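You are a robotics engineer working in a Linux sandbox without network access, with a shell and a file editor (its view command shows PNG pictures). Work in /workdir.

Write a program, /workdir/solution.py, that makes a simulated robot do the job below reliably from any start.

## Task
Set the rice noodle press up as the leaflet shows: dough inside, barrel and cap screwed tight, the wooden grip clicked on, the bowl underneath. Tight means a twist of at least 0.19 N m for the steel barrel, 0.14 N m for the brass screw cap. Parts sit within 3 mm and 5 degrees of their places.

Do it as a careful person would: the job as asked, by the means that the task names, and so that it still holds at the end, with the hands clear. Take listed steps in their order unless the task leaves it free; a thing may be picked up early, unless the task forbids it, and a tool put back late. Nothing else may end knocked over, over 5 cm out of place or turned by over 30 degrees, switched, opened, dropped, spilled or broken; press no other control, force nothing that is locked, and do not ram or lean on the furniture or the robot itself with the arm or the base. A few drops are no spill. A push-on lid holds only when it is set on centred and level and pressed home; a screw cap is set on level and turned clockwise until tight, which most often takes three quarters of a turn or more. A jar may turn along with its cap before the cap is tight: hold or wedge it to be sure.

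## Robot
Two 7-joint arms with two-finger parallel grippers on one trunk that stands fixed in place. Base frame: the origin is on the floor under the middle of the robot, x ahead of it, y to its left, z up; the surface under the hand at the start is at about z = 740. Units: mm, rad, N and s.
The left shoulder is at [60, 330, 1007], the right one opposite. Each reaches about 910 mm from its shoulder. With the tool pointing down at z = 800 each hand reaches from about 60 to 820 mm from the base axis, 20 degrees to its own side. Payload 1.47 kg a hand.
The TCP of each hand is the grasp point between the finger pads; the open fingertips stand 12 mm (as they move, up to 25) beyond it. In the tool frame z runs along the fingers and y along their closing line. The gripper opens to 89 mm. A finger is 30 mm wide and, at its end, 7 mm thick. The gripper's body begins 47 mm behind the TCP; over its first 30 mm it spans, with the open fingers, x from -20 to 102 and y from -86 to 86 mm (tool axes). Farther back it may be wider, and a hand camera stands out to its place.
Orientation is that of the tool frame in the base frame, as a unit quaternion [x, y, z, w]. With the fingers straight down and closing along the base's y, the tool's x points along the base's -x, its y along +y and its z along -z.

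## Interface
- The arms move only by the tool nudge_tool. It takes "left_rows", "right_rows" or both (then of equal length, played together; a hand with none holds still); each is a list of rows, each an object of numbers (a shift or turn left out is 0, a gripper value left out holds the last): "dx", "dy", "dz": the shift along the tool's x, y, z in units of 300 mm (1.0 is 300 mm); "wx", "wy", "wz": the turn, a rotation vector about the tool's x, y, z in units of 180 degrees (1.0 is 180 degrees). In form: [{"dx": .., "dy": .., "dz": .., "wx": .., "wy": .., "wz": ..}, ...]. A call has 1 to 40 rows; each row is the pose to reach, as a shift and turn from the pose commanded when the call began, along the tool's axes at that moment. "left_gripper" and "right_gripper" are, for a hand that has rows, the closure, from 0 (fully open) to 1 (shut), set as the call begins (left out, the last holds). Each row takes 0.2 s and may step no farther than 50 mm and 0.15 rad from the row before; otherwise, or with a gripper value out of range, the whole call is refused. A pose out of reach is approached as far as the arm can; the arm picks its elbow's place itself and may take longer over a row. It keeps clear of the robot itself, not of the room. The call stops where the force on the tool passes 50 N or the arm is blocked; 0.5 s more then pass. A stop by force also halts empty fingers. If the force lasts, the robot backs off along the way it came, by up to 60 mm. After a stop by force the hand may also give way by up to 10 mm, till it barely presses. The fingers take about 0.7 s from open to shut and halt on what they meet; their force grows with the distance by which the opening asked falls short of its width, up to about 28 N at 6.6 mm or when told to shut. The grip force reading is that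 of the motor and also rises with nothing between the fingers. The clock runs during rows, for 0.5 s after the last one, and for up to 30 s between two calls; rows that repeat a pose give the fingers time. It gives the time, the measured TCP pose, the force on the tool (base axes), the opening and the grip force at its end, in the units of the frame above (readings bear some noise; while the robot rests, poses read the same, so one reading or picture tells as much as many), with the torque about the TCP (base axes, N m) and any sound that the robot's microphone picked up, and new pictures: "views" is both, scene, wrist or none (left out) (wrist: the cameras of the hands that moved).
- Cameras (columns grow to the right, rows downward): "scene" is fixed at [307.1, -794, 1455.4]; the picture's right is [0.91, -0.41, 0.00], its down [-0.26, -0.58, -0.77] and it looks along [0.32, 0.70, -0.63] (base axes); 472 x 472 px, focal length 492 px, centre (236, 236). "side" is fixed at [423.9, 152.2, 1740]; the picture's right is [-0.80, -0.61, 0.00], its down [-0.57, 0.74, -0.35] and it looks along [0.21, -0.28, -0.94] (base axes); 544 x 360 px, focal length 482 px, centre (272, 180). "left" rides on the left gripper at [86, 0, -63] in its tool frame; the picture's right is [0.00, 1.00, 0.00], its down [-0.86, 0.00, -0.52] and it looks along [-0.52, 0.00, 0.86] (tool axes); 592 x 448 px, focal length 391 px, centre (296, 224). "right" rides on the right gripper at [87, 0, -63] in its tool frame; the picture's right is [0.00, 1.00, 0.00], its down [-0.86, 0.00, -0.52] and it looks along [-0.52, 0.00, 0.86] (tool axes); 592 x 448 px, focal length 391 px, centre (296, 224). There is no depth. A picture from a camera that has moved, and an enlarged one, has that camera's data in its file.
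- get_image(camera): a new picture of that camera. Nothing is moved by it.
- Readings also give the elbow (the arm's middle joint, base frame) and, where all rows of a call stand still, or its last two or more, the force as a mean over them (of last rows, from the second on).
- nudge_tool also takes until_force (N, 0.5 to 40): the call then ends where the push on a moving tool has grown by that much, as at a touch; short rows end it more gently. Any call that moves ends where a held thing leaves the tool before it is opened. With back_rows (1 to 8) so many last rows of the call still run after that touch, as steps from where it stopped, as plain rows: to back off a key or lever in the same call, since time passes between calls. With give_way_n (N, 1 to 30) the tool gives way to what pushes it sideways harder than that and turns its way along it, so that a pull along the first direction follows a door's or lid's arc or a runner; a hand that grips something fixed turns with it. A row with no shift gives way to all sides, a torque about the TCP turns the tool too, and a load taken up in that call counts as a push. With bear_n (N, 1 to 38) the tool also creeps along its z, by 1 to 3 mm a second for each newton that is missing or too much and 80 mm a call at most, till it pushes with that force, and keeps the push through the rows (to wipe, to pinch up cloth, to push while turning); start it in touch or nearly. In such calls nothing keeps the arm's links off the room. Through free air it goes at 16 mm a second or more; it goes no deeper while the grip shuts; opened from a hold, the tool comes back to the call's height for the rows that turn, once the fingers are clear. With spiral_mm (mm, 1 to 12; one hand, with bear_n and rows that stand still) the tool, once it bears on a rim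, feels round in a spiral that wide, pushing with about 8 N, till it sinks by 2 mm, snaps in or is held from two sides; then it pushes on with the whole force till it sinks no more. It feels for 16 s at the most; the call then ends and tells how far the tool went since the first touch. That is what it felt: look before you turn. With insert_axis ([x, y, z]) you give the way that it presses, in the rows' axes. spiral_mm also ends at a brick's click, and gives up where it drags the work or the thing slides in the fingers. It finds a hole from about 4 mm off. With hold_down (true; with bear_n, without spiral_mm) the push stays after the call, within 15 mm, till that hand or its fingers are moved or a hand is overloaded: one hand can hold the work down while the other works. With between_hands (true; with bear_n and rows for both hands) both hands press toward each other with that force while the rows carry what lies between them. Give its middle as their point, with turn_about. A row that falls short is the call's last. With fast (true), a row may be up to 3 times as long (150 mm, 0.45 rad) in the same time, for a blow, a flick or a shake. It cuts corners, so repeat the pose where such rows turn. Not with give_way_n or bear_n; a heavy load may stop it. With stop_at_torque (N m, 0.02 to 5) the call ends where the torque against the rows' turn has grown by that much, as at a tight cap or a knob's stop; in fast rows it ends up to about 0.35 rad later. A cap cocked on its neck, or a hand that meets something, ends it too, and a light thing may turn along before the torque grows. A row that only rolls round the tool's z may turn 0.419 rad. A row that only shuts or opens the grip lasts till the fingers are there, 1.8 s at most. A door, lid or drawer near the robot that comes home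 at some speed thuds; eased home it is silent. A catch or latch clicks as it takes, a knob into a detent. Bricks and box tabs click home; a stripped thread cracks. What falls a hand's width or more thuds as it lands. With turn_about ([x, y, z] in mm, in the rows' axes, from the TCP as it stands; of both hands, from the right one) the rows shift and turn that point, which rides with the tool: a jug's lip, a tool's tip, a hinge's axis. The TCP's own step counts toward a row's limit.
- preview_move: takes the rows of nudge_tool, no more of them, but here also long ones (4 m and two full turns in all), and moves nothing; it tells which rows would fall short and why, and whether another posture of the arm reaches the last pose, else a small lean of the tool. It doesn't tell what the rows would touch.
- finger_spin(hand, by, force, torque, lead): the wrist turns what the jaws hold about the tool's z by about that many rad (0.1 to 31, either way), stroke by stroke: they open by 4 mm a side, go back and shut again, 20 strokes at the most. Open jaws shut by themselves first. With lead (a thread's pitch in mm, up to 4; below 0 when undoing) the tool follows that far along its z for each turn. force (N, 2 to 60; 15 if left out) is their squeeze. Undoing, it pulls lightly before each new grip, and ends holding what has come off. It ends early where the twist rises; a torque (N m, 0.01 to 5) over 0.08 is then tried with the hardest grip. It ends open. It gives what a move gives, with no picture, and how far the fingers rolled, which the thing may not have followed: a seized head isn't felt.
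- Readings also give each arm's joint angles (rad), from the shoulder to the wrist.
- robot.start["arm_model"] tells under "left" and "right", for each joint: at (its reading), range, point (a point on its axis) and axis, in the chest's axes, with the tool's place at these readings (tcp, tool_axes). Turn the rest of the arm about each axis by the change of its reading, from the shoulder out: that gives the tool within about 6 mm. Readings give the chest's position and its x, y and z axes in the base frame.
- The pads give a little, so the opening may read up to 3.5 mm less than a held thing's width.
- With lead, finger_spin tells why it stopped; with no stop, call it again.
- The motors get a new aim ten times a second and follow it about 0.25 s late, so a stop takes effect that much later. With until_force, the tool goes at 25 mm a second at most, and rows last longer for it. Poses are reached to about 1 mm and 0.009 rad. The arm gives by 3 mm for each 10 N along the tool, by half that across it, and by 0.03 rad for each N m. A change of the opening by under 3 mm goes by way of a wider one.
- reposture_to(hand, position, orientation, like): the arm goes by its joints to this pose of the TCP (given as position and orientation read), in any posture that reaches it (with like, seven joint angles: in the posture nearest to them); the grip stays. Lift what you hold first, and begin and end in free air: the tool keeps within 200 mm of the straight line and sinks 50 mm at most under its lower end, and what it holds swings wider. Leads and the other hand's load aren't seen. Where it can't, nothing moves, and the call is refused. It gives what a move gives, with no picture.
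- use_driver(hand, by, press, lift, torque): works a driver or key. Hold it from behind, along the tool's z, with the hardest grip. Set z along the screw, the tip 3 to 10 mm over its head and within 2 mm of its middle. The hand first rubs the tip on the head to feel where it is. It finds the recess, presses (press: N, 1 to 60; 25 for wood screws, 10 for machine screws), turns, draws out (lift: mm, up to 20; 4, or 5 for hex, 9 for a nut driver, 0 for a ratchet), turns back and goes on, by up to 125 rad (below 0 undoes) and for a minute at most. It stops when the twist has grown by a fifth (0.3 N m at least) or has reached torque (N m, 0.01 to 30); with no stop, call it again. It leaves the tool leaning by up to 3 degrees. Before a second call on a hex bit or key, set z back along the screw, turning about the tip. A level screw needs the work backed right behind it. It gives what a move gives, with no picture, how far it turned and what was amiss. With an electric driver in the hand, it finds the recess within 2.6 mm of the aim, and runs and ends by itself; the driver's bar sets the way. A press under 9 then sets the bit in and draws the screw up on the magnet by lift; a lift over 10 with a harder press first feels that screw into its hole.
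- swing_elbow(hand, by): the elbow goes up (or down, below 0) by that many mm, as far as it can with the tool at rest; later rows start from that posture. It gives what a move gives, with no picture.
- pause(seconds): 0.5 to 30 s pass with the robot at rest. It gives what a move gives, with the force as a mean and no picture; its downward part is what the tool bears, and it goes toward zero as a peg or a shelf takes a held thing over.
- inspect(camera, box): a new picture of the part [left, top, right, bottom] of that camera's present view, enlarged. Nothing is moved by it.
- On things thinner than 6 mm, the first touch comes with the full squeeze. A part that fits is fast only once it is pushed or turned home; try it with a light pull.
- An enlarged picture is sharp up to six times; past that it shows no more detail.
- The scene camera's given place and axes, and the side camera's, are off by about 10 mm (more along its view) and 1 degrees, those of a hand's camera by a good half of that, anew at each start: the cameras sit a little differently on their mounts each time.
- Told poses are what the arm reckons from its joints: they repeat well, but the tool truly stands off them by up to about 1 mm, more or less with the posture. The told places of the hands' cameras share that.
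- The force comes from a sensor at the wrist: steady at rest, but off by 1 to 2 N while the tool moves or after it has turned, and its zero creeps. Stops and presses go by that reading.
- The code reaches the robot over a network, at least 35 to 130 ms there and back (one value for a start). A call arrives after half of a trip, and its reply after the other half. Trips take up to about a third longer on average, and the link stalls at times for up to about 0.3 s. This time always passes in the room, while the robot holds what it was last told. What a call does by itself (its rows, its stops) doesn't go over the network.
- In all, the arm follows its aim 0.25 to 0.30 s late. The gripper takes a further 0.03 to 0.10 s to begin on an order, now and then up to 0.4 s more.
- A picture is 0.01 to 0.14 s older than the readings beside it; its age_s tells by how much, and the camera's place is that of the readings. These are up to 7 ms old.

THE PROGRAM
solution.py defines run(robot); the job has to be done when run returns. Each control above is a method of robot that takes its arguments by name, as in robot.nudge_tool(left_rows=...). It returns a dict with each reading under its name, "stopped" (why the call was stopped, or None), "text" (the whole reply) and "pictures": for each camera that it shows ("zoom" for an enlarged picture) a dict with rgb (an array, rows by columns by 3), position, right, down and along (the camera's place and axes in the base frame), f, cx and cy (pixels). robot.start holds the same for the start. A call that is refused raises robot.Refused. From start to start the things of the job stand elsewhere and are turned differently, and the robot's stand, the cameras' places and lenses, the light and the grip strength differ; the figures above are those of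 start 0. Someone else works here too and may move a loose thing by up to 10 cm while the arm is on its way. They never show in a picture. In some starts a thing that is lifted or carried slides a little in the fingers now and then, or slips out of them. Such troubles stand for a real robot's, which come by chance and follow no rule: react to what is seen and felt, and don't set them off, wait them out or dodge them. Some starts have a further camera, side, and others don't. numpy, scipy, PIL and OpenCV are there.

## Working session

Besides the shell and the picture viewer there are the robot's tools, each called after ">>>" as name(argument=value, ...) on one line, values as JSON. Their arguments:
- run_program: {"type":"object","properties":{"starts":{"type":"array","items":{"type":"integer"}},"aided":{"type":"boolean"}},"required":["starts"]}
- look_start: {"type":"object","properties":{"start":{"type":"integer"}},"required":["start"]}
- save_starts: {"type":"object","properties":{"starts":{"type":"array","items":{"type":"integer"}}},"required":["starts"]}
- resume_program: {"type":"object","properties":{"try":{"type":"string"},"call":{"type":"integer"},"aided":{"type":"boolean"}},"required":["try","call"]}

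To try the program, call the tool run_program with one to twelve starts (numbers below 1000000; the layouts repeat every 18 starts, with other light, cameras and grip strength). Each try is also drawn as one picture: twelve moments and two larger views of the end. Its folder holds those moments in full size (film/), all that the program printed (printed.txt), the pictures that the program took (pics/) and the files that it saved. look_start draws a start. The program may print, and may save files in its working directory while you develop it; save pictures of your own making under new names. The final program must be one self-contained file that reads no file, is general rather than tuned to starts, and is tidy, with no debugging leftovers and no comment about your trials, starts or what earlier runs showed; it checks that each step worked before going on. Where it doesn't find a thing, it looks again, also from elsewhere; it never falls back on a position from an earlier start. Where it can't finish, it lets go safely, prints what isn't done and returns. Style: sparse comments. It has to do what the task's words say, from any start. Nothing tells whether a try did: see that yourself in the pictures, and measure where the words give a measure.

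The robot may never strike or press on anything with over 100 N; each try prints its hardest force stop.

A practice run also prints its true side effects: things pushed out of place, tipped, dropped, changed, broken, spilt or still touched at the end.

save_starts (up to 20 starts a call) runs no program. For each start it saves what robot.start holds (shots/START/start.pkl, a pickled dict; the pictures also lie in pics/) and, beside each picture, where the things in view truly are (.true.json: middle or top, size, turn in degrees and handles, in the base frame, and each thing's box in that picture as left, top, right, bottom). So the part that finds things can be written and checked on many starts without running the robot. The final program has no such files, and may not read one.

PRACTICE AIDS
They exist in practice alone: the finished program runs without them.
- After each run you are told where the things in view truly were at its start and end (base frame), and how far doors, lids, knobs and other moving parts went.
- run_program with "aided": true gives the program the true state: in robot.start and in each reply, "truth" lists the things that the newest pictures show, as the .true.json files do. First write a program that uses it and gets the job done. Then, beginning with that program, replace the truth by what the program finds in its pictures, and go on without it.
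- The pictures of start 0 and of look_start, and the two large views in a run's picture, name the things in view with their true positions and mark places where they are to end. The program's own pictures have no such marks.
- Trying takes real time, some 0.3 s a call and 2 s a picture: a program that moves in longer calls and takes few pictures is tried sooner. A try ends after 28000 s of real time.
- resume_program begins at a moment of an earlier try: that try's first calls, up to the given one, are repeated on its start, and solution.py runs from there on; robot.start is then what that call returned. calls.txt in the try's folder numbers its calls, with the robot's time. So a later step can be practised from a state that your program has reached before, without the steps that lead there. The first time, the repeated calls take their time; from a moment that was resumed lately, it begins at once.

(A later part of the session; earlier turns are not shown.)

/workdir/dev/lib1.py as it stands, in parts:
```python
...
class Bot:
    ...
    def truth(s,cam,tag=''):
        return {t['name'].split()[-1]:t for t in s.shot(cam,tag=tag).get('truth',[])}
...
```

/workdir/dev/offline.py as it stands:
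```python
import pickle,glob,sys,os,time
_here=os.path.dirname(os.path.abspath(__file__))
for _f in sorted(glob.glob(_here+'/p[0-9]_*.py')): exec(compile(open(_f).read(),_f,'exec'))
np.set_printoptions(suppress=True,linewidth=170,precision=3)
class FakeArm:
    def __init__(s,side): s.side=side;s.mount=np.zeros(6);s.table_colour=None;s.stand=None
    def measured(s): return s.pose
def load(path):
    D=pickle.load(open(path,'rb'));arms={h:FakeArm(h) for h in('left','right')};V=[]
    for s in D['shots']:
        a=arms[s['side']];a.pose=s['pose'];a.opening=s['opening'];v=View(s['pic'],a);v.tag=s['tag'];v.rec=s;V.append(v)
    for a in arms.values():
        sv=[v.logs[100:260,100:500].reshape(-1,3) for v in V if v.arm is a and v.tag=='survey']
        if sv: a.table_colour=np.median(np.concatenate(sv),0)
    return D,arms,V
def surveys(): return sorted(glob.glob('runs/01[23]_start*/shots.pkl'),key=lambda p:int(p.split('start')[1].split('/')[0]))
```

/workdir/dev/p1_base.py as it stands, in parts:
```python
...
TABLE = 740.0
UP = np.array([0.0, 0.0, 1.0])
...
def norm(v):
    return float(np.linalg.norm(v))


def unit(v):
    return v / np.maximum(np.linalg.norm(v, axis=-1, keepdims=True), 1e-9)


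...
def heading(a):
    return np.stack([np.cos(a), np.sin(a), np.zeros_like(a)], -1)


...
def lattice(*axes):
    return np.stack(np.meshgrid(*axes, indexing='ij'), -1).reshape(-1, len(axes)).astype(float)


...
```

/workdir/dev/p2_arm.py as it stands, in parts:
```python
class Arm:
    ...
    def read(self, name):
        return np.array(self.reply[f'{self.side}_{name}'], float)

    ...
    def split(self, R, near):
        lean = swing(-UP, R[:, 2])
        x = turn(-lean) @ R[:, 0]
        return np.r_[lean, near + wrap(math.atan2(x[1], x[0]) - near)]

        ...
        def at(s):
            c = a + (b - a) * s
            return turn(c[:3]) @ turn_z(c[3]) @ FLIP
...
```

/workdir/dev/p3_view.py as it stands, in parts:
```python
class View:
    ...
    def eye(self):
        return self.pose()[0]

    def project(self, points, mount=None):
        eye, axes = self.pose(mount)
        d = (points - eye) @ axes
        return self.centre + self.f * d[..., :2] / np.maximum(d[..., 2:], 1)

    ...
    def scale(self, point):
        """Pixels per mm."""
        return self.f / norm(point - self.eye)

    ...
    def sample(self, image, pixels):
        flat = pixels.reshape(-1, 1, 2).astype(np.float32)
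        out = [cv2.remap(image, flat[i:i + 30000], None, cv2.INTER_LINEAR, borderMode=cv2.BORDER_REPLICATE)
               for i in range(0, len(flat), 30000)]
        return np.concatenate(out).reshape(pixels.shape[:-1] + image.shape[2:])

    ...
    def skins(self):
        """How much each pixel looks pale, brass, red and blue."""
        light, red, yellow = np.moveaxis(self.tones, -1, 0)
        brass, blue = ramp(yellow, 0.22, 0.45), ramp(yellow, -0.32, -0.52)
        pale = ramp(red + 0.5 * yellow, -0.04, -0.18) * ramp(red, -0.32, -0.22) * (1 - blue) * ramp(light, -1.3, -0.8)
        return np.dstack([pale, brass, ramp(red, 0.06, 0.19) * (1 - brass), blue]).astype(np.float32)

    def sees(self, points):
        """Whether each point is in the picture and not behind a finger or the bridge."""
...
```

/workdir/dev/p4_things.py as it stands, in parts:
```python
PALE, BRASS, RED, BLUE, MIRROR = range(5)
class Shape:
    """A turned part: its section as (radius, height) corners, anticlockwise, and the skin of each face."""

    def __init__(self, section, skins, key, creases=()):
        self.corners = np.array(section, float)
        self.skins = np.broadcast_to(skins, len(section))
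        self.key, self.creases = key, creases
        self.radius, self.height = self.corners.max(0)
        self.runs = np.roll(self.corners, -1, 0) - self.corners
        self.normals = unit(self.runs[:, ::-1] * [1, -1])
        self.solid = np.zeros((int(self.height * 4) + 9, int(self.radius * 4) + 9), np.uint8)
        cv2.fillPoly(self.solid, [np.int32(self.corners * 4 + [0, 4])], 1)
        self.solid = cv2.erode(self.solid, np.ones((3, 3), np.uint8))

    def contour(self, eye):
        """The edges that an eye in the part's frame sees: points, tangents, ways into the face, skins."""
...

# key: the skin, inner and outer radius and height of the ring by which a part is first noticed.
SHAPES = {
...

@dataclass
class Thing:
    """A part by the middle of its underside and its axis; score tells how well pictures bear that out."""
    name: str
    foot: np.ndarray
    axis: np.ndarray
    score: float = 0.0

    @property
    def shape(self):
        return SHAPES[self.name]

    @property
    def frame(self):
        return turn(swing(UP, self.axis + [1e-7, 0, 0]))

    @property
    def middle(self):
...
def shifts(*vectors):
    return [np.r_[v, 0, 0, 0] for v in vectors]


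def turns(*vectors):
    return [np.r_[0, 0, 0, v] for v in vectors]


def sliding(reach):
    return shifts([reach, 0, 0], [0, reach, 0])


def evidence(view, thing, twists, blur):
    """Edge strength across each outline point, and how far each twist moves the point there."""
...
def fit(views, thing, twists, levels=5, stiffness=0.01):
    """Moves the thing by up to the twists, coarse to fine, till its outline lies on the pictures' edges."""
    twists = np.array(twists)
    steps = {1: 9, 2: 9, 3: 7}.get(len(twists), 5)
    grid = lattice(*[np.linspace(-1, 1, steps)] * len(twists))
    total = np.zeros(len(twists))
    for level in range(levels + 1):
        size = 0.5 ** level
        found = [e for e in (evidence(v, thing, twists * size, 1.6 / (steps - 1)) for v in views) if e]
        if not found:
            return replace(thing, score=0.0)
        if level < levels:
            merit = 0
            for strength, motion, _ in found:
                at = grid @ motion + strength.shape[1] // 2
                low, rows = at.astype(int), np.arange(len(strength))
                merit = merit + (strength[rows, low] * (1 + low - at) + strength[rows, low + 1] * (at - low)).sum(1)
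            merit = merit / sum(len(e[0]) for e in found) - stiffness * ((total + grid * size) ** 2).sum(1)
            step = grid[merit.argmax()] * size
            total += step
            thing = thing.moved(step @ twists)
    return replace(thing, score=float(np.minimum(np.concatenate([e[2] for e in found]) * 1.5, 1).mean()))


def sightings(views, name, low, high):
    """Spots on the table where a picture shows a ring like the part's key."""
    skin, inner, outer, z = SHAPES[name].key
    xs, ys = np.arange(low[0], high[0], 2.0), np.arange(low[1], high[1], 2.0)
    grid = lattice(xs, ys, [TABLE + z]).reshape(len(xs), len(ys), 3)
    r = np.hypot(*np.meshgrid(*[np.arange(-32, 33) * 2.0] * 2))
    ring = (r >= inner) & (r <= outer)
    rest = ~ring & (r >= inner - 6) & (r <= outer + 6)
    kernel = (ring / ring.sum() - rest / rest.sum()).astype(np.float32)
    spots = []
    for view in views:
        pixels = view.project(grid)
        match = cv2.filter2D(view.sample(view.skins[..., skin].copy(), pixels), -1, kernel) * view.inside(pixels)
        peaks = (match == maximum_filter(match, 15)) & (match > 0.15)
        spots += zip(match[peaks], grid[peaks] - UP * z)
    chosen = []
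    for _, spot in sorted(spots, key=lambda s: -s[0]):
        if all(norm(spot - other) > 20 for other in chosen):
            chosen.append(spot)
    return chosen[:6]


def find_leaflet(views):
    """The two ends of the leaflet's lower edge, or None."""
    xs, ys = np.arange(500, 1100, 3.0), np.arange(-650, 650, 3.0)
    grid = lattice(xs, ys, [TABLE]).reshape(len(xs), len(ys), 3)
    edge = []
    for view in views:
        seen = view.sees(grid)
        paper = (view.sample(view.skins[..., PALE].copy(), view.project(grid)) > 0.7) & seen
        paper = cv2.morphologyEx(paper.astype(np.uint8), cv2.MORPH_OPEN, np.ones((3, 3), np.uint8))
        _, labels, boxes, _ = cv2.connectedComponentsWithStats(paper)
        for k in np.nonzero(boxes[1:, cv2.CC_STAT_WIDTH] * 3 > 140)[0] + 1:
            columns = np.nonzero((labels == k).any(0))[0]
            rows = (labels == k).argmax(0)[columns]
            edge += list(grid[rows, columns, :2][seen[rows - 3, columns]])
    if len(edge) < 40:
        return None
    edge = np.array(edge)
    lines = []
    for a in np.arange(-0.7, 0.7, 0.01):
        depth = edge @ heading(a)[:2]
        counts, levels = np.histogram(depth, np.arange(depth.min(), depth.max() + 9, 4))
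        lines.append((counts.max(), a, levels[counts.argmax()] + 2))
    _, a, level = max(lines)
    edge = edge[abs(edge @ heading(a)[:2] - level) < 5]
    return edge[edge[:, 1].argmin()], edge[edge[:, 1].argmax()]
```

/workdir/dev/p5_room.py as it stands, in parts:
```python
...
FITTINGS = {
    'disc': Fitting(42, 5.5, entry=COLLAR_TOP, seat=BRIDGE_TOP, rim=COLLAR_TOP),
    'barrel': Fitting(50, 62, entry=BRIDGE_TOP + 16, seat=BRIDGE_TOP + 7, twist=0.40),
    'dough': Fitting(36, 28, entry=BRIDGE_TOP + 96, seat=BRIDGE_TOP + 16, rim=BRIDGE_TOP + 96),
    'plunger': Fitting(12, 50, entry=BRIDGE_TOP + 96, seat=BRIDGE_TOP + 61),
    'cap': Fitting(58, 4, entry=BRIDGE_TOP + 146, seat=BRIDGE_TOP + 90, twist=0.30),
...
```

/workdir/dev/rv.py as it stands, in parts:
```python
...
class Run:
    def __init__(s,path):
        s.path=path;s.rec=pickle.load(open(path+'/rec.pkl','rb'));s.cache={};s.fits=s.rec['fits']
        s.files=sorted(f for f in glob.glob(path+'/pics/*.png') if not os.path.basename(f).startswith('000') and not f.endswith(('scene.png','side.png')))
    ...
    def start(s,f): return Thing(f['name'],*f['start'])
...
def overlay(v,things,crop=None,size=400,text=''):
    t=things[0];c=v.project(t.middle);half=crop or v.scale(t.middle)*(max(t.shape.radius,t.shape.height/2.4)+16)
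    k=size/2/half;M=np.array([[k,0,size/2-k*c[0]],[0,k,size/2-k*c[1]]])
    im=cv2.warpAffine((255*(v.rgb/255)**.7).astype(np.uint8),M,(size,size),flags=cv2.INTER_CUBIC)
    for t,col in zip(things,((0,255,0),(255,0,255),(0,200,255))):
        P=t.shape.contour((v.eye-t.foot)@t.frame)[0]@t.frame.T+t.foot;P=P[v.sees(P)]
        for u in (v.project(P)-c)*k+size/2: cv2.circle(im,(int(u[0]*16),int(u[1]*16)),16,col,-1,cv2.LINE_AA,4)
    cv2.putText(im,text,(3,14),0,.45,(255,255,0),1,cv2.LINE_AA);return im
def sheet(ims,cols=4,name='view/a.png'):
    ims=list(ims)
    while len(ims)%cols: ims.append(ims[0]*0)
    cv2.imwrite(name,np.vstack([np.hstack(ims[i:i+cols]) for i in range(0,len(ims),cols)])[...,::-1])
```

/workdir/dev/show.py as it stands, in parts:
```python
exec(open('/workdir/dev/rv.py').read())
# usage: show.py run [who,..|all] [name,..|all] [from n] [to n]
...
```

```bash
cd /workdir && cp -r dev /tmp/dev_bak1 && python3 - <<'E'
s=open('dev/p4_things.py').read()
s=s.replace('''    def __init__(self, section, skins, key, creases=()):
        self.corners = np.array(section, float)
        self.skins = np.broadcast_to(skins, len(section))
        self.key, self.creases = key, creases
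''','''    def __init__(self, section, skins, ring, patch, creases=()):
        self.corners = np.array(section, float)
        self.skins = np.broadcast_to(skins, len(section))
        self.ring, self.patch, self.creases = ring, patch, creases
''')
a=s.index('# key: the skin');b=s.index('@dataclass\nclass Thing')
s=s[:a]+'''# A standing part is noticed by a ring (skin, inner and outer radius, height), a fallen one by a patch
# (skin, radius, height).
SHAPES = {
    'disc': Shape([(0, 0), (19.5, 0), (21, 1.5), (21, 14.5), (19.5, 16), (0, 16)], BRASS,
                  (BRASS, 0, 21, 12), (BRASS, 19, 8), creases=(1, 2, 3, 4)),
    'barrel': Shape([(26.5, 0), (29.8, 0), (29.8, 12), (25, 12), (25, 94), (24, 95), (23, 95), (22, 94), (22, 9), (26.5, 9)],
                    [PALE, MIRROR, PALE, MIRROR, PALE, PALE, PALE, MIRROR, MIRROR, MIRROR],
                    (PALE, 21.5, 25.5, 95), (PALE, 27, 47)),
    'dough': Shape([(0, 0), (15, 0), (18, 3), (18, 42), (15, 45), (0, 45)], PALE, (PALE, 0, 20, 24), (PALE, 20, 22)),
    'plunger': Shape([(0, 0), (19, 0), (21, 2), (21, 10), (6, 10), (6, 83), (4.5, 85), (0, 85)],
                     [PALE] * 4 + [MIRROR, PALE, PALE, MIRROR], (PALE, 0, 21, 8), (PALE, 17, 6)),
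    'cap': Shape([(26, 0), (29, 0), (29, 20), (7, 20), (7, 17), (10.5, 13), (26, 13)], BRASS,
                 (BRASS, 7, 29, 16), (BRASS, 26, 10), creases=(0, 1, 2, 3, 5)),
    'grip': Shape([(0, 0), (15, 0), (15, 14), (24, 21), (22, 32), (12, 36.5), (0, 38)], RED, (RED, 0, 24, 25), (RED, 22, 22)),
    'bowl': Shape([(0, 0), (27, 0), (44, 20), (49, 30), (51, 44), (53.5, 44), (53.5, 47), (50, 47), (50, 44),
                   (46, 44), (40, 22), (24, 6), (0, 6)], [PALE] * 4 + [BLUE] * 4 + [PALE] * 5,
                  (BLUE, 49, 54, 46), (PALE, 46, 28)),
    'plate': Shape([(0, 0), (45, 0), (45, 5), (0, 5)], BLUE, (BLUE, 0, 45, 4), (BLUE, 45, 3)),
}


'''+s[b:]
s=s.replace("SHAPES[name].key","SHAPES[name].ring").replace("a ring like the part's key","the part's ring")
s=s.replace('''    score: float = 0.0

''','''    score: float = 0.0
    merit: float = 0.0

''')
s=s.replace('''            return replace(thing, score=0.0)''','''            return replace(thing, score=0.0, merit=0.0)''')
s=s.replace('''    return replace(thing, score=float(''','''    return replace(thing, merit=float(merit.max()), score=float(''')
s=s.replace('''def find_leaflet(''','''def patches(views, name, low, high, others):
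    """Places in space where the pictures show a patch of the part's skin that is none of the other things."""
    skin, radius, _ = SHAPES[name].patch
    axes = np.arange(low[0], high[0], 6), np.arange(low[1], high[1], 6), TABLE + np.arange(10, 270, 10)
    grid = lattice(*axes)
    votes, voters = np.zeros((2, len(grid)))
    for view in views:
        image = view.skins[..., skin].copy()
        for thing in others:
            outline = thing.foot + thing.shape.contour((view.eye - thing.foot) @ thing.frame)[0] @ thing.frame.T
            cv2.fillConvexPoly(image, cv2.convexHull(np.int32(view.project(outline))), 0)
        size = radius * view.f / (view.eye[2] - TABLE - 30)
        image = cv2.GaussianBlur(image, (0, 0), size * 0.5) - cv2.GaussianBlur(image, (0, 0), size * 1.3)
        seen = view.sees(grid)
        votes += view.sample(image, view.project(grid)) * seen
        voters += seen
    match = (votes / (voters + 1) - 0.0002 * (grid[:, 2] - TABLE)).reshape([len(a) for a in axes])
    peaks = ((match == maximum_filter(match, 7)) & (match > 0.04)).ravel()
    return grid[peaks][np.argsort(-match.ravel()[peaks])]


def any_pose(views, name, spot):
    """The part as it best explains the pictures, with its patch near the spot."""
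    k = np.arange(70)
    z = 1 - k / 34.5
    axes = heading(k * 2.39996) * np.sqrt(1 - z ** 2)[:, None] + z[:, None] * UP
    reach = 5 + SHAPES[name].patch[1] / 3
    found = [fit(views, Thing(name, spot - a * SHAPES[name].patch[2], a), sliding(reach) + shifts(reach * UP), 1)
             for a in (axes[:38] if name in EITHER_WAY_UP else axes)]
    for keep, size, levels in ((6, 1, 3), (3, 0.6, 5)):
        found = [fit(views, t, size * np.array(sliding(8) + shifts(8 * UP) + turns(*0.3 * t.frame.T[:2])), levels)
                 for t in sorted(found, key=lambda t: -t.merit)[:keep]]
    return max(found, key=lambda t: t.merit)


def find_leaflet(''')
s=s.replace("@dataclass\nclass Thing","EITHER_WAY_UP = ('disc', 'dough')\n\n\n@dataclass\nclass Thing").replace("}\n\n\nEITHER","}\nEITHER")
open('dev/p4_things.py','w').write(s)
E
cat > dev/t_drop.py <<'E'
exec(open('/workdir/dev/rv.py').read())
from multiprocessing import Pool
def samples(names):
    for name in names:
        for path in sorted(glob.glob('runs/019_start*')):
            r=Run(path)
            for d in r.rec['drops']:
                if d['name']==name: yield path,d
def others(r,d,vs):
    out=[]
    for k,(f,a) in d['others'].items():
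        t=Thing(k,f,a);tr=vs[1].truth.get(k)
        if tr is None or (norm(t.middle-tr['centre'])<5 and tr['tilt']<5): out.append(t)
    return out
def one(x):
    path,d=x;r=Run(path);name=d['name'];vs=[r.view(i) for i in d['views']];c=np.array(d['truth']['centre']);t0=time.time()
    P=patches(vs,name,c-150,c+150,others(r,d,vs));t1=time.time()
    k=int(np.linalg.norm(P-c,axis=1).argmin()) if len(P) else -1
    if k<0: return path+' none',np.zeros((260,260,3),np.uint8),None
    t=any_pose(vs,name,P[k]);lean=t.lean*57.3
    wrong=[any_pose(vs,name,p) for j,p in enumerate(P[:2]) if j!=k] if os.environ.get('W') else []
    return ('%-7s %2s rank %d/%d err %s tilt %3.0f/%3d s %.2f m %.2f t %.1f %.1f'%(name,path.split('start')[1],k,len(P),(t.middle-c).round(1),lean,d['truth']['tilt'],t.score,t.merit,t1-t0,time.time()-t1)+''.join(' | s%.2f m%.2f d%.0f'%(w.score,w.merit,norm(w.middle-c)) for w in wrong),
            overlay(vs[int(os.environ.get('V',0))],[t],size=260,text=path.split('start')[1]),(path,d,t.foot,t.axis))
if __name__=='__main__':
    cv2.setNumThreads(1)
    with Pool(2) as p: R=p.map(one,list(samples(sys.argv[1:])),1)
    for l,_,_ in R: print(l)
    sheet([r[1] for r in R],7);pickle.dump([r[2] for r in R],open('/tmp/drop_fits.pkl','wb'))
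E
export OMP_NUM_THREADS=1; time python3 dev/t_drop.py disc cap grip barrel plunger dough bowl
```

```text
disc     0 rank 0/8 err [-0.3  0.   0.4] tilt   1/  0 s 1.00 m 0.92 t 0.4 3.4
disc     1 rank 0/7 err [-0.3  1.6  0.3] tilt   1/  0 s 1.00 m 0.89 t 0.4 3.1
disc    11 rank 0/10 err [0.4 1.  0.2] tilt   0/180 s 1.00 m 0.92 t 0.4 3.4
disc    12 rank 0/10 err [-0.3  0.   0.7] tilt   1/  0 s 1.00 m 0.88 t 0.4 3.3
disc    14 rank 0/19 err [-0.3  0.3  0.5] tilt   1/  0 s 0.98 m 0.91 t 0.3 3.4
disc     4 rank 0/9 err [ 1.   0.3 -0.1] tilt   0/  0 s 1.00 m 0.89 t 0.4 3.4
disc     9 rank 0/15 err [ 0.3 -0.3  0.2] tilt   0/  0 s 1.00 m 0.92 t 0.4 3.8
cap      0 rank 0/7 err [ 0.  -0.5 -0.3] tilt   1/180 s 0.76 m 0.78 t 0.4 5.6
cap      1 rank 0/8 err [-1.1 -0.4 -0.9] tilt   2/180 s 0.74 m 0.72 t 0.5 6.3
cap     11 rank 0/11 err [0.3 1.3 0. ] tilt 179/180 s 0.75 m 0.73 t 0.4 5.7
cap     12 rank 0/7 err [ 0.   1.6 -1.6] tilt   4/180 s 0.70 m 0.70 t 0.5 5.2
cap     14 rank 0/6 err [ 0.6  0.  -0.6] tilt   3/  0 s 0.86 m 0.85 t 0.5 6.2
cap      4 rank 0/7 err [ 0.3 -0.3 -0.3] tilt   1/180 s 0.76 m 0.77 t 0.5 5.7
cap      9 rank 0/7 err [-1.3  0.3  0. ] tilt 179/180 s 0.70 m 0.74 t 0.5 6.6
grip     0 rank 0/9 err [-0.1  0.8  0.5] tilt  64/ 67 s 0.85 m 1.09 t 0.4 3.3
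grip     1 rank 0/8 err [-0.1 -0.9  1.8] tilt   4/  0 s 0.96 m 1.31 t 0.5 4.2
grip    11 rank 0/8 err [-0.6  0.7  0.7] tilt  65/ 67 s 0.95 m 1.25 t 0.4 4.1
grip    14 rank 0/6 err [0.3 0.8 0.9] tilt  65/ 67 s 0.93 m 1.20 t 0.4 4.0
grip     4 rank 0/13 err [-0.5  0.3 -0. ] tilt  90/ 91 s 0.92 m 1.28 t 0.4 4.1
grip     7 rank 0/10 err [-0.7  0.  -8.2] tilt  15/180 s 0.88 m 1.14 t 0.4 3.2
barrel   1 rank 0/11 err [0.  0.7 0.1] tilt  93/ 93 s 0.27 m 0.38 t 0.5 9.4
barrel  11 rank 0/12 err [-0.7  0.8  0. ] tilt  93/ 93 s 0.28 m 0.38 t 0.5 9.4
barrel  12 rank 2/31 err [ 0.  -0.   0.2] tilt  13/ 13 s 0.71 m 0.70 t 0.4 7.8
barrel   4 rank 1/22 err [ 2.8 -0.4  0.7] tilt  83/ 93 s 0.27 m 0.32 t 0.4 6.9
barrel   9 rank 0/24 err [-0.7  0.5 -0.4] tilt  93/ 93 s 0.24 m 0.39 t 0.4 7.6
plunger  0 rank 7/37 err [ 12.6 -37.8 -19.3] tilt  93/102 s 0.44 m 0.35 t 0.4 4.1
plunger  1 rank 0/21 err [  2.    1.  -70.1] tilt 175/  0 s 0.95 m 0.91 t 0.4 3.7
plunger 11 rank 0/22 err [ -2.    1.  -70.1] tilt 175/  0 s 0.94 m 0.89 t 0.3 4.1
plunger 14 rank 0/38 err [  3.6  -2.8 -69.1] tilt 171/  0 s 0.93 m 1.10 t 0.3 4.2
plunger  4 rank 12/38 err [ 23.5 -37.  -14. ] tilt  82/102 s 0.47 m 0.41 t 0.4 4.7
plunger  7 rank 0/24 err [  1.    0.8 -70.1] tilt 177/  0 s 0.93 m 0.95 t 0.4 4.6
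plunger  9 rank 4/12 err [43.1 10.7  2.5] tilt  71/102 s 0.46 m 0.39 t 0.4 4.6
dough    0 rank 0/14 err [-0.1  0.8  1.4] tilt   0/  0 s 0.81 m 1.02 t 0.4 2.4
dough    1 rank 0/42 err [-0.4  1.5  1. ] tilt   2/  0 s 0.90 m 1.22 t 0.3 2.0
dough   11 rank 0/26 err [-0.3  0.7  1. ] tilt   1/  0 s 0.85 m 1.07 t 0.4 2.4
dough   12 rank 0/25 err [-0.4 -0.2  2.3] tilt   0/180 s 0.78 m 0.93 t 0.4 2.3
dough   14 rank 0/14 err [-0.7 -0.3  1.7] tilt   1/  0 s 0.81 m 1.07 t 0.4 2.1
dough    4 rank 0/43 err [-0.2 -0.7  0.4] tilt  90/ 90 s 1.00 m 1.47 t 0.4 2.2
dough    7 rank 0/28 err [-1.   0.6  1.5] tilt   1/  0 s 0.82 m 1.06 t 0.4 2.3
dough    9 rank 0/33 err [-0.3 -0.5 -0.2] tilt  92/ 90 s 0.97 m 1.37 t 0.4 2.3
bowl     0 rank 0/8 err [-6.2  0.8  3.4] tilt 166/180 s 0.41 m 0.56 t 0.6 7.2
bowl     1 rank 0/21 err [-0.7 -1.1  0.8] tilt  46/ 46 s 0.84 m 1.19 t 0.6 6.4
bowl    11 rank 0/26 err [0.9 1.  0.5] tilt   9/  9 s 0.91 m 1.52 t 0.4 6.8
bowl    12 rank 0/22 err [-0.5  1.   1.9] tilt   1/  0 s 0.90 m 1.48 t 0.5 7.7
bowl    14 rank 0/12 err [0.3 1.  1.7] tilt   9/  9 s 0.90 m 1.41 t 0.6 7.9
bowl     4 rank 0/20 err [-0.   0.   0.5] tilt  34/ 34 s 0.90 m 1.41 t 0.6 7.7
bowl     9 rank 0/18 err [-0.1 -0.7  0.5] tilt  32/ 31 s 0.85 m 1.37 t 0.6 7.9
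real	2m11.436s
user	4m7.087s
sys	0m4.675s
```

```bash
cd /workdir && cat > /tmp/a.py <<'E'
exec(open('/workdir/dev/rv.py').read())
ims=[]
for path,name in (('0','plunger'),('9','plunger'),('4','barrel'),('11','barrel')):
    r=Run('runs/019_start'+path)
    for d in r.rec['drops']:
        if d['name']!=name: continue
        for k in range(4):
            v=r.view(d['views'][k]);c=np.array(d['truth']['centre'])
            u=v.project(c);half=v.scale(c)*70;kk=100/half;M=np.array([[kk,0,100-kk*u[0]],[0,kk,100-kk*u[1]]])
            ims.append(cv2.warpAffine((255*(v.rgb/255)**.7).astype(np.uint8),M,(200,200),flags=cv2.INTER_CUBIC))
            t=v.tones;x=np.clip(-(t[...,1]+0.5*t[...,2])/0.5+0.15,0,1)
            ims.append(cv2.warpAffine((np.dstack([v.skins[...,0],x,x])*255).astype(np.uint8),M,(200,200),flags=cv2.INTER_CUBIC))
sheet(ims,8)
E
python3 /tmp/a.py
```

```text
(no output)
```

View /workdir/view/a.png

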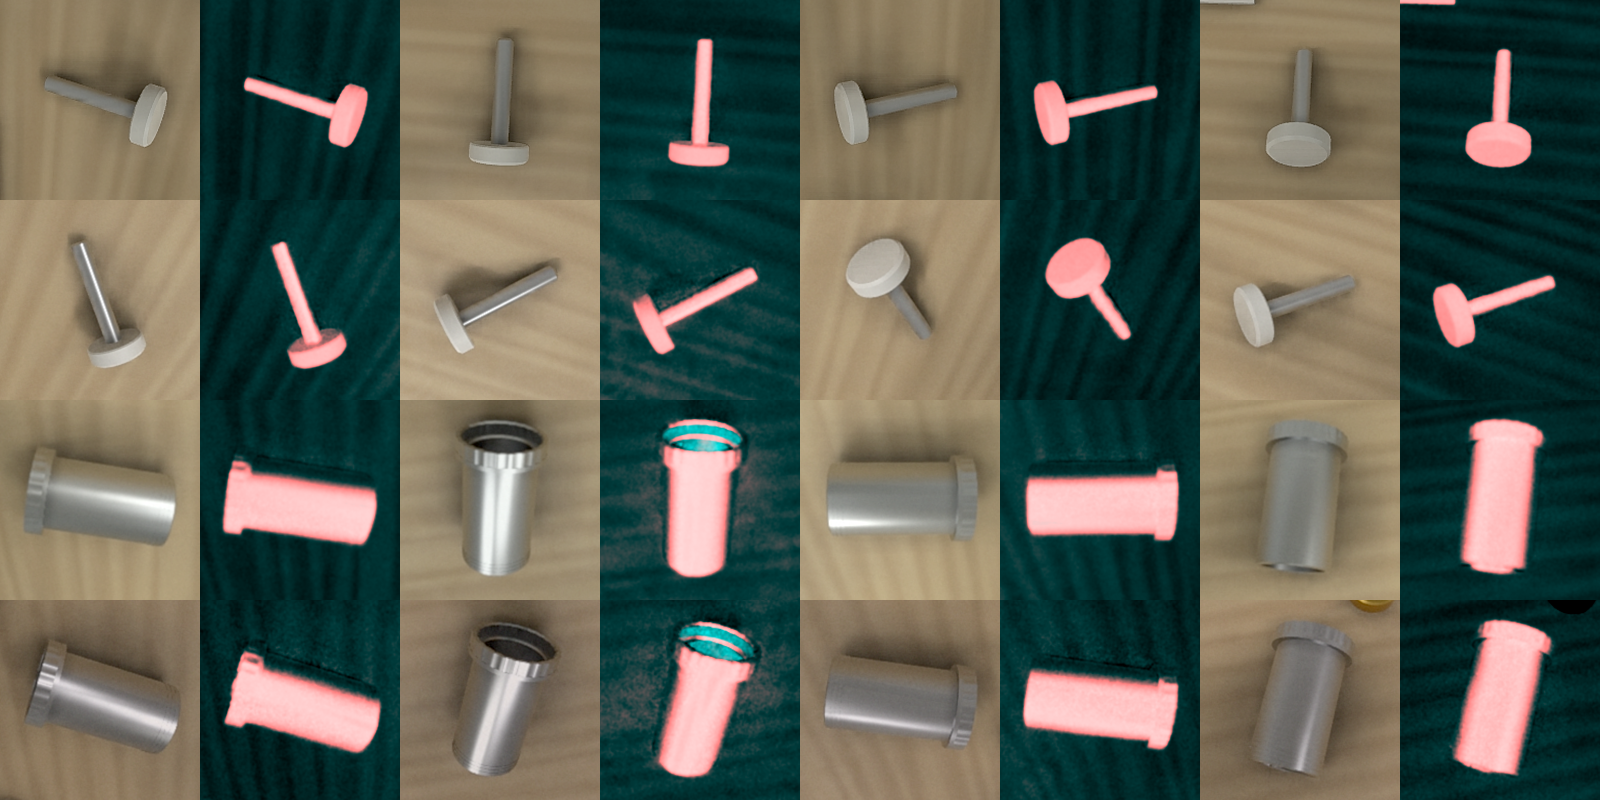

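```bash
cd /workdir && sed -i 's/score=float(np.minimum(np.concatenate(\[e\[2\] for e in found\]) \* 1.5, 1).mean()))/score=float(np.minimum(contrasts * 1.5, 1).sum() \/ max(len(contrasts), 1)))/; s/^    explained = sum/    contrasts = np.concatenate([e[2] for e in found])\n    explained = sum/' dev/p4_things.py && cat > dev/t_fits.py <<'E'
exec(open('/workdir/dev/rv.py').read())
from multiprocessing import Pool
import collections
def one(path):
    r=Run(path);out=[];cnt=collections.Counter()
    for f in r.fits:
        if f['who'] not in('pick','regauge','confirm') or not f['truth']: continue
        v=r.view(f['views'][-1]);t=r.start(f);c=np.array(f['truth']['centre']);r.cache.clear()
        if f['who']=='pick':
            o=fit([v],t,f['twists']);key='pick1' if abs(f['twists']).max()>5 else 'pick2'
            if norm(t.middle-c)>8: continue
            e=(o.middle-c);e=[e[:2]@unit((c-v.eye)[:2]),o.score]
        elif f['who']=='regauge':
            o=fit([v],t,shifts(10*UP));key='hover' if t.foot[2]>FITTINGS[t.name].entry+10 else 'seat';e=[(o.middle-c)[2]-(t.name in('barrel','dough','plunger'))*.5,o.score]
        else:
            o=fit([v],t,shifts(10*UP));key='confirm';e=[(o.middle-c)[2]-(t.name in('barrel','dough','plunger'))*.5,o.score]
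        out.append((key,f['name'],e))
    return out
if __name__=='__main__':
    cv2.setNumThreads(1)
    with Pool(2) as p: R=sum(p.map(one,[os.path.dirname(x) for x in sorted(glob.glob('runs/01[78]_start*/rec.pkl'))],1),[])
    D=collections.defaultdict(list)
    for k,n,e in R: D[k,n].append(e)
    for k in sorted(D):
        a=np.array(D[k]);print('%-8s %-8s n %2d err %5.1f sd %.1f [%5.1f %5.1f] score min %.2f med %.2f'%(*k,len(a),a[:,0].mean(),a[:,0].std(),a[:,0].min(),a[:,0].max(),a[:,1].min(),np.median(a[:,1])))
E
export OMP_NUM_THREADS=1; time python3 dev/t_fits.py
```

```text
confirm  barrel   n  9 err  -0.7 sd 0.5 [ -1.2   0.0] score min 0.66 med 0.82
confirm  cap      n  9 err  -0.6 sd 0.4 [ -1.2   0.0] score min 0.40 med 0.56
confirm  disc     n 10 err   0.2 sd 0.5 [ -0.3   1.1] score min 0.28 med 0.64
confirm  dough    n  9 err  -0.6 sd 2.6 [ -3.4   4.1] score min 0.05 med 0.11
confirm  grip     n  9 err   1.4 sd 1.1 [  0.4   3.2] score min 0.75 med 0.81
confirm  plunger  n  9 err  -0.9 sd 0.9 [ -2.5   0.3] score min 0.07 med 0.30
hover    barrel   n  9 err   0.0 sd 0.6 [ -0.6   1.1] score min 0.51 med 0.63
hover    cap      n  9 err  -0.8 sd 0.5 [ -1.4   0.3] score min 0.52 med 0.69
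hover    disc     n 10 err  -0.4 sd 0.5 [ -1.3   0.3] score min 0.60 med 0.71
hover    dough    n  9 err  -0.6 sd 0.6 [ -1.8   0.1] score min 0.58 med 0.62
hover    grip     n  9 err   0.5 sd 0.3 [  0.2   1.0] score min 0.66 med 0.73
hover    plunger  n  9 err  -0.8 sd 0.9 [ -3.1   0.3] score min 0.35 med 0.44
pick1    barrel   n 10 err  -0.2 sd 0.4 [ -1.0   0.3] score min 0.79 med 0.83
pick1    bowl     n  9 err   0.5 sd 0.5 [ -0.1   1.7] score min 0.86 med 0.87
pick1    cap      n  9 err   0.1 sd 0.8 [ -1.4   1.3] score min 0.62 med 0.76
pick1    disc     n 13 err  -0.1 sd 0.5 [ -0.8   0.7] score min 0.91 med 0.96
pick1    dough    n 11 err   0.3 sd 0.5 [ -0.3   1.2] score min 0.70 med 0.85
pick1    grip     n 10 err   1.4 sd 0.5 [  0.3   2.4] score min 0.62 med 0.74
pick1    plunger  n 11 err   0.1 sd 0.6 [ -0.7   1.1] score min 0.76 med 0.86
pick2    barrel   n 10 err  -0.1 sd 0.4 [ -0.8   0.4] score min 0.70 med 0.81
pick2    bowl     n  9 err   1.0 sd 1.4 [ -0.1   3.9] score min 0.46 med 0.70
pick2    cap      n  9 err   0.1 sd 0.7 [ -1.3   1.1] score min 0.63 med 0.77
pick2    disc     n 13 err  -0.1 sd 0.6 [ -1.0   0.9] score min 0.81 med 0.92
pick2    dough    n 11 err   0.1 sd 0.5 [ -0.6   1.2] score min 0.36 med 0.74
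pick2    grip     n 10 err   0.7 sd 0.5 [  0.1   1.7] score min 0.53 med 0.68
pick2    plunger  n 11 err   0.4 sd 0.6 [ -0.7   1.6] score min 0.73 med 0.79
seat     barrel   n  9 err  -0.2 sd 0.4 [ -0.8   0.6] score min 0.57 med 0.69
seat     cap      n  9 err  -0.4 sd 0.2 [ -0.8  -0.2] score min 0.46 med 0.50
seat     disc     n 10 err  -0.3 sd 0.6 [ -1.0   0.9] score min 0.58 med 0.69
seat     dough    n 11 err  -0.9 sd 1.3 [ -4.7   0.4] score min 0.38 med 0.43
seat     grip     n 10 err   1.5 sd 1.5 [  0.6   6.0] score min 0.62 med 0.76
seat     plunger  n 10 err  -0.3 sd 0.8 [ -1.8   0.9] score min 0.15 med 0.27
real	0m9.683s
user	0m16.243s
sys	0m1.433s
```

```bash
cd /workdir && cat > /tmp/b.py <<'E'
exec(open('/workdir/dev/rv.py').read())
S=[]
for path in sorted(glob.glob('runs/019_start*')):
    r=Run(path)
    for d in r.rec['drops']:
        if d['name']=='barrel' and d['truth']['tilt']==93: S.append(([r.view(i) for i in d['views']],d['truth']))
F=[x for x in pickle.load(open('/tmp/drop_fits.pkl','rb')) if x[1]['name']=='barrel' and x[1]['truth']['tilt']==93]
for rt,rf,inner in ((25,29.8,1),(23,28,1),(22,27.5,0),(23,28,0),(21,27,0)):
    LYING['barrel']=Shape([(26.5,0),(rf,0),(rf,12),(rt,12),(rt,95),(min(rt-1,22),95),(min(rt-1,22),9),(26.5,9)],[PALE]*5+[MIRROR]*3) if inner else Shape([(0,0),(rf,0),(rf,12),(rt,12),(rt,95),(0,95)],[MIRROR,PALE,PALE,PALE,MIRROR,MIRROR])
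    o=[]
    for (vs,tr),f in zip(S,F):
        t=Thing('barrel',f[2],f[3]);b=Thing('barrel',t.at(95),-t.axis)
        R=[fit(vs,x,0.6*np.array(shifts(*np.eye(3)*8)+turns(*0.3*x.frame.T[:2])),5) for x in (t,b)]
        o.append('s%.2f m%.0f/%.0f e%.1f t%.0f min1 %.2f'%(R[0].score,R[0].merit,R[1].merit,norm(R[0].middle-tr['centre']),R[0].lean*57.3,min(fit([v],R[0],sliding(10)).score for v in vs)))
    print(rt,rf,inner,' | '.join(o))
E
OMP_NUM_THREADS=1 python3 /tmp/b.py
```

```text
25 29.8 1 s0.43 m50/35 e0.6 t93 min1 0.46 | s0.46 m56/39 e0.8 t93 min1 0.45 | s0.44 m47/40 e1.4 t93 min1 0.36 | s0.43 m57/39 e1.0 t94 min1 0.29
23 28 1 s0.52 m52/35 e2.3 t93 min1 0.47 | s0.55 m57/38 e2.5 t93 min1 0.49 | s0.55 m50/41 e2.2 t92 min1 0.49 | s0.53 m58/52 e1.4 t93 min1 0.44
22 27.5 0 s0.60 m50/39 e3.4 t93 min1 0.52 | s0.62 m51/40 e3.7 t92 min1 0.54 | s0.66 m51/40 e3.0 t92 min1 0.59 | s0.63 m57/43 e2.6 t93 min1 0.60
23 28 0 s0.56 m46/36 e2.3 t93 min1 0.50 | s0.59 m47/38 e2.5 t93 min1 0.51 | s0.62 m45/38 e1.6 t92 min1 0.53 | s0.58 m52/41 e1.6 t93 min1 0.53
21 27 0 s0.65 m52/41 e4.6 t92 min1 0.60 | s0.67 m53/40 e4.9 t92 min1 0.63 | s0.71 m54/40 e3.9 t91 min1 0.69 | s0.68 m59/46 e3.8 t92 min1 0.66
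```

```bash
cd /workdir && cat > /tmp/c.py <<'E'
exec(open('/workdir/dev/rv.py').read())
cv2.setNumThreads(1)
S=[]
for x in pickle.load(open('/tmp/drop_fits.pkl','rb')):
    if x[1]['name']=='grip':
        r=Run(x[0]);tl=math.radians(x[1]['truth']['tilt']);a=unit(x[3]*[1,1,0]+1e-9)*math.sin(tl)+UP*math.cos(tl)
        c=Thing('grip',x[2],x[3]).middle;c[2]=x[1]['truth']['centre'][2]
        S.append(([r.view(i) for i in x[1]['views']],Thing('grip',c-19*a,a)))
for path in ('runs/017_start7','runs/018_start13','runs/018_start16'):
    r=Run(path)
    for f in r.fits:
        if f['name']=='grip' and f['who'] in('pick','regauge'):
            S.append(([r.view(f['views'][-1])],Thing('grip',np.array(f['truth']['centre'])-19*UP,UP)))
def make(x): return Shape([(6.5,0),(x[0],0),(x[0],x[1]),(x[2],x[3]),(x[4],x[5]),(x[6],x[7]),(0,38),(0,12),(6.5,12)],RED,creases=(0,1))
def cost(x):
    SHAPES['grip']=make(x);tot=0
    for vs,t in S:
        for v in vs:
            e=evidence(v,t,np.array(sliding(1)),0)
            if e: m=e[0].shape[1]//2;tot+=(e[0][:,m].mean())*(1 if len(vs)>1 else 2)
    return tot
x=np.array([15,14,24,21,22,32,12,36.])
for step in (1,1,.5,.5,.25):
    best=cost(x)
    for k in list(range(8))*2:
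        for d in (step,-step):
            y=x.copy();y[k]+=d;c=cost(y)
            if c>best: best,x=c,y;break
    SHAPES['grip']=make(x);S=[(vs,fit(vs,t,sliding(1.5),3)) for vs,t in S];print(x,best,np.mean([t.score for _,t in S]))
sheet([overlay(vs[k%len(vs)],[t],size=300) for k,(vs,t) in enumerate(S[:10])],5)
E
OMP_NUM_THREADS=1 python3 /tmp/c.py
```

```text
[15. 15. 24. 21. 23. 31. 13. 37.] 42.563243515777586 0.8460235529475741
[15. 13. 24. 20. 23. 31. 13. 37.] 50.679848343448036 0.859706441561381
[15.  13.5 24.  20.  23.  31.  12.5 37. ] 51.403926787283226 0.8601348764366574
[15.  13.5 24.  20.  23.  31.  12.5 37. ] 51.403926787283226 0.8601348764366574
[14.75 13.   24.   19.75 23.25 31.   12.5  37.  ] 53.18372005410072 0.9076901310020022
```

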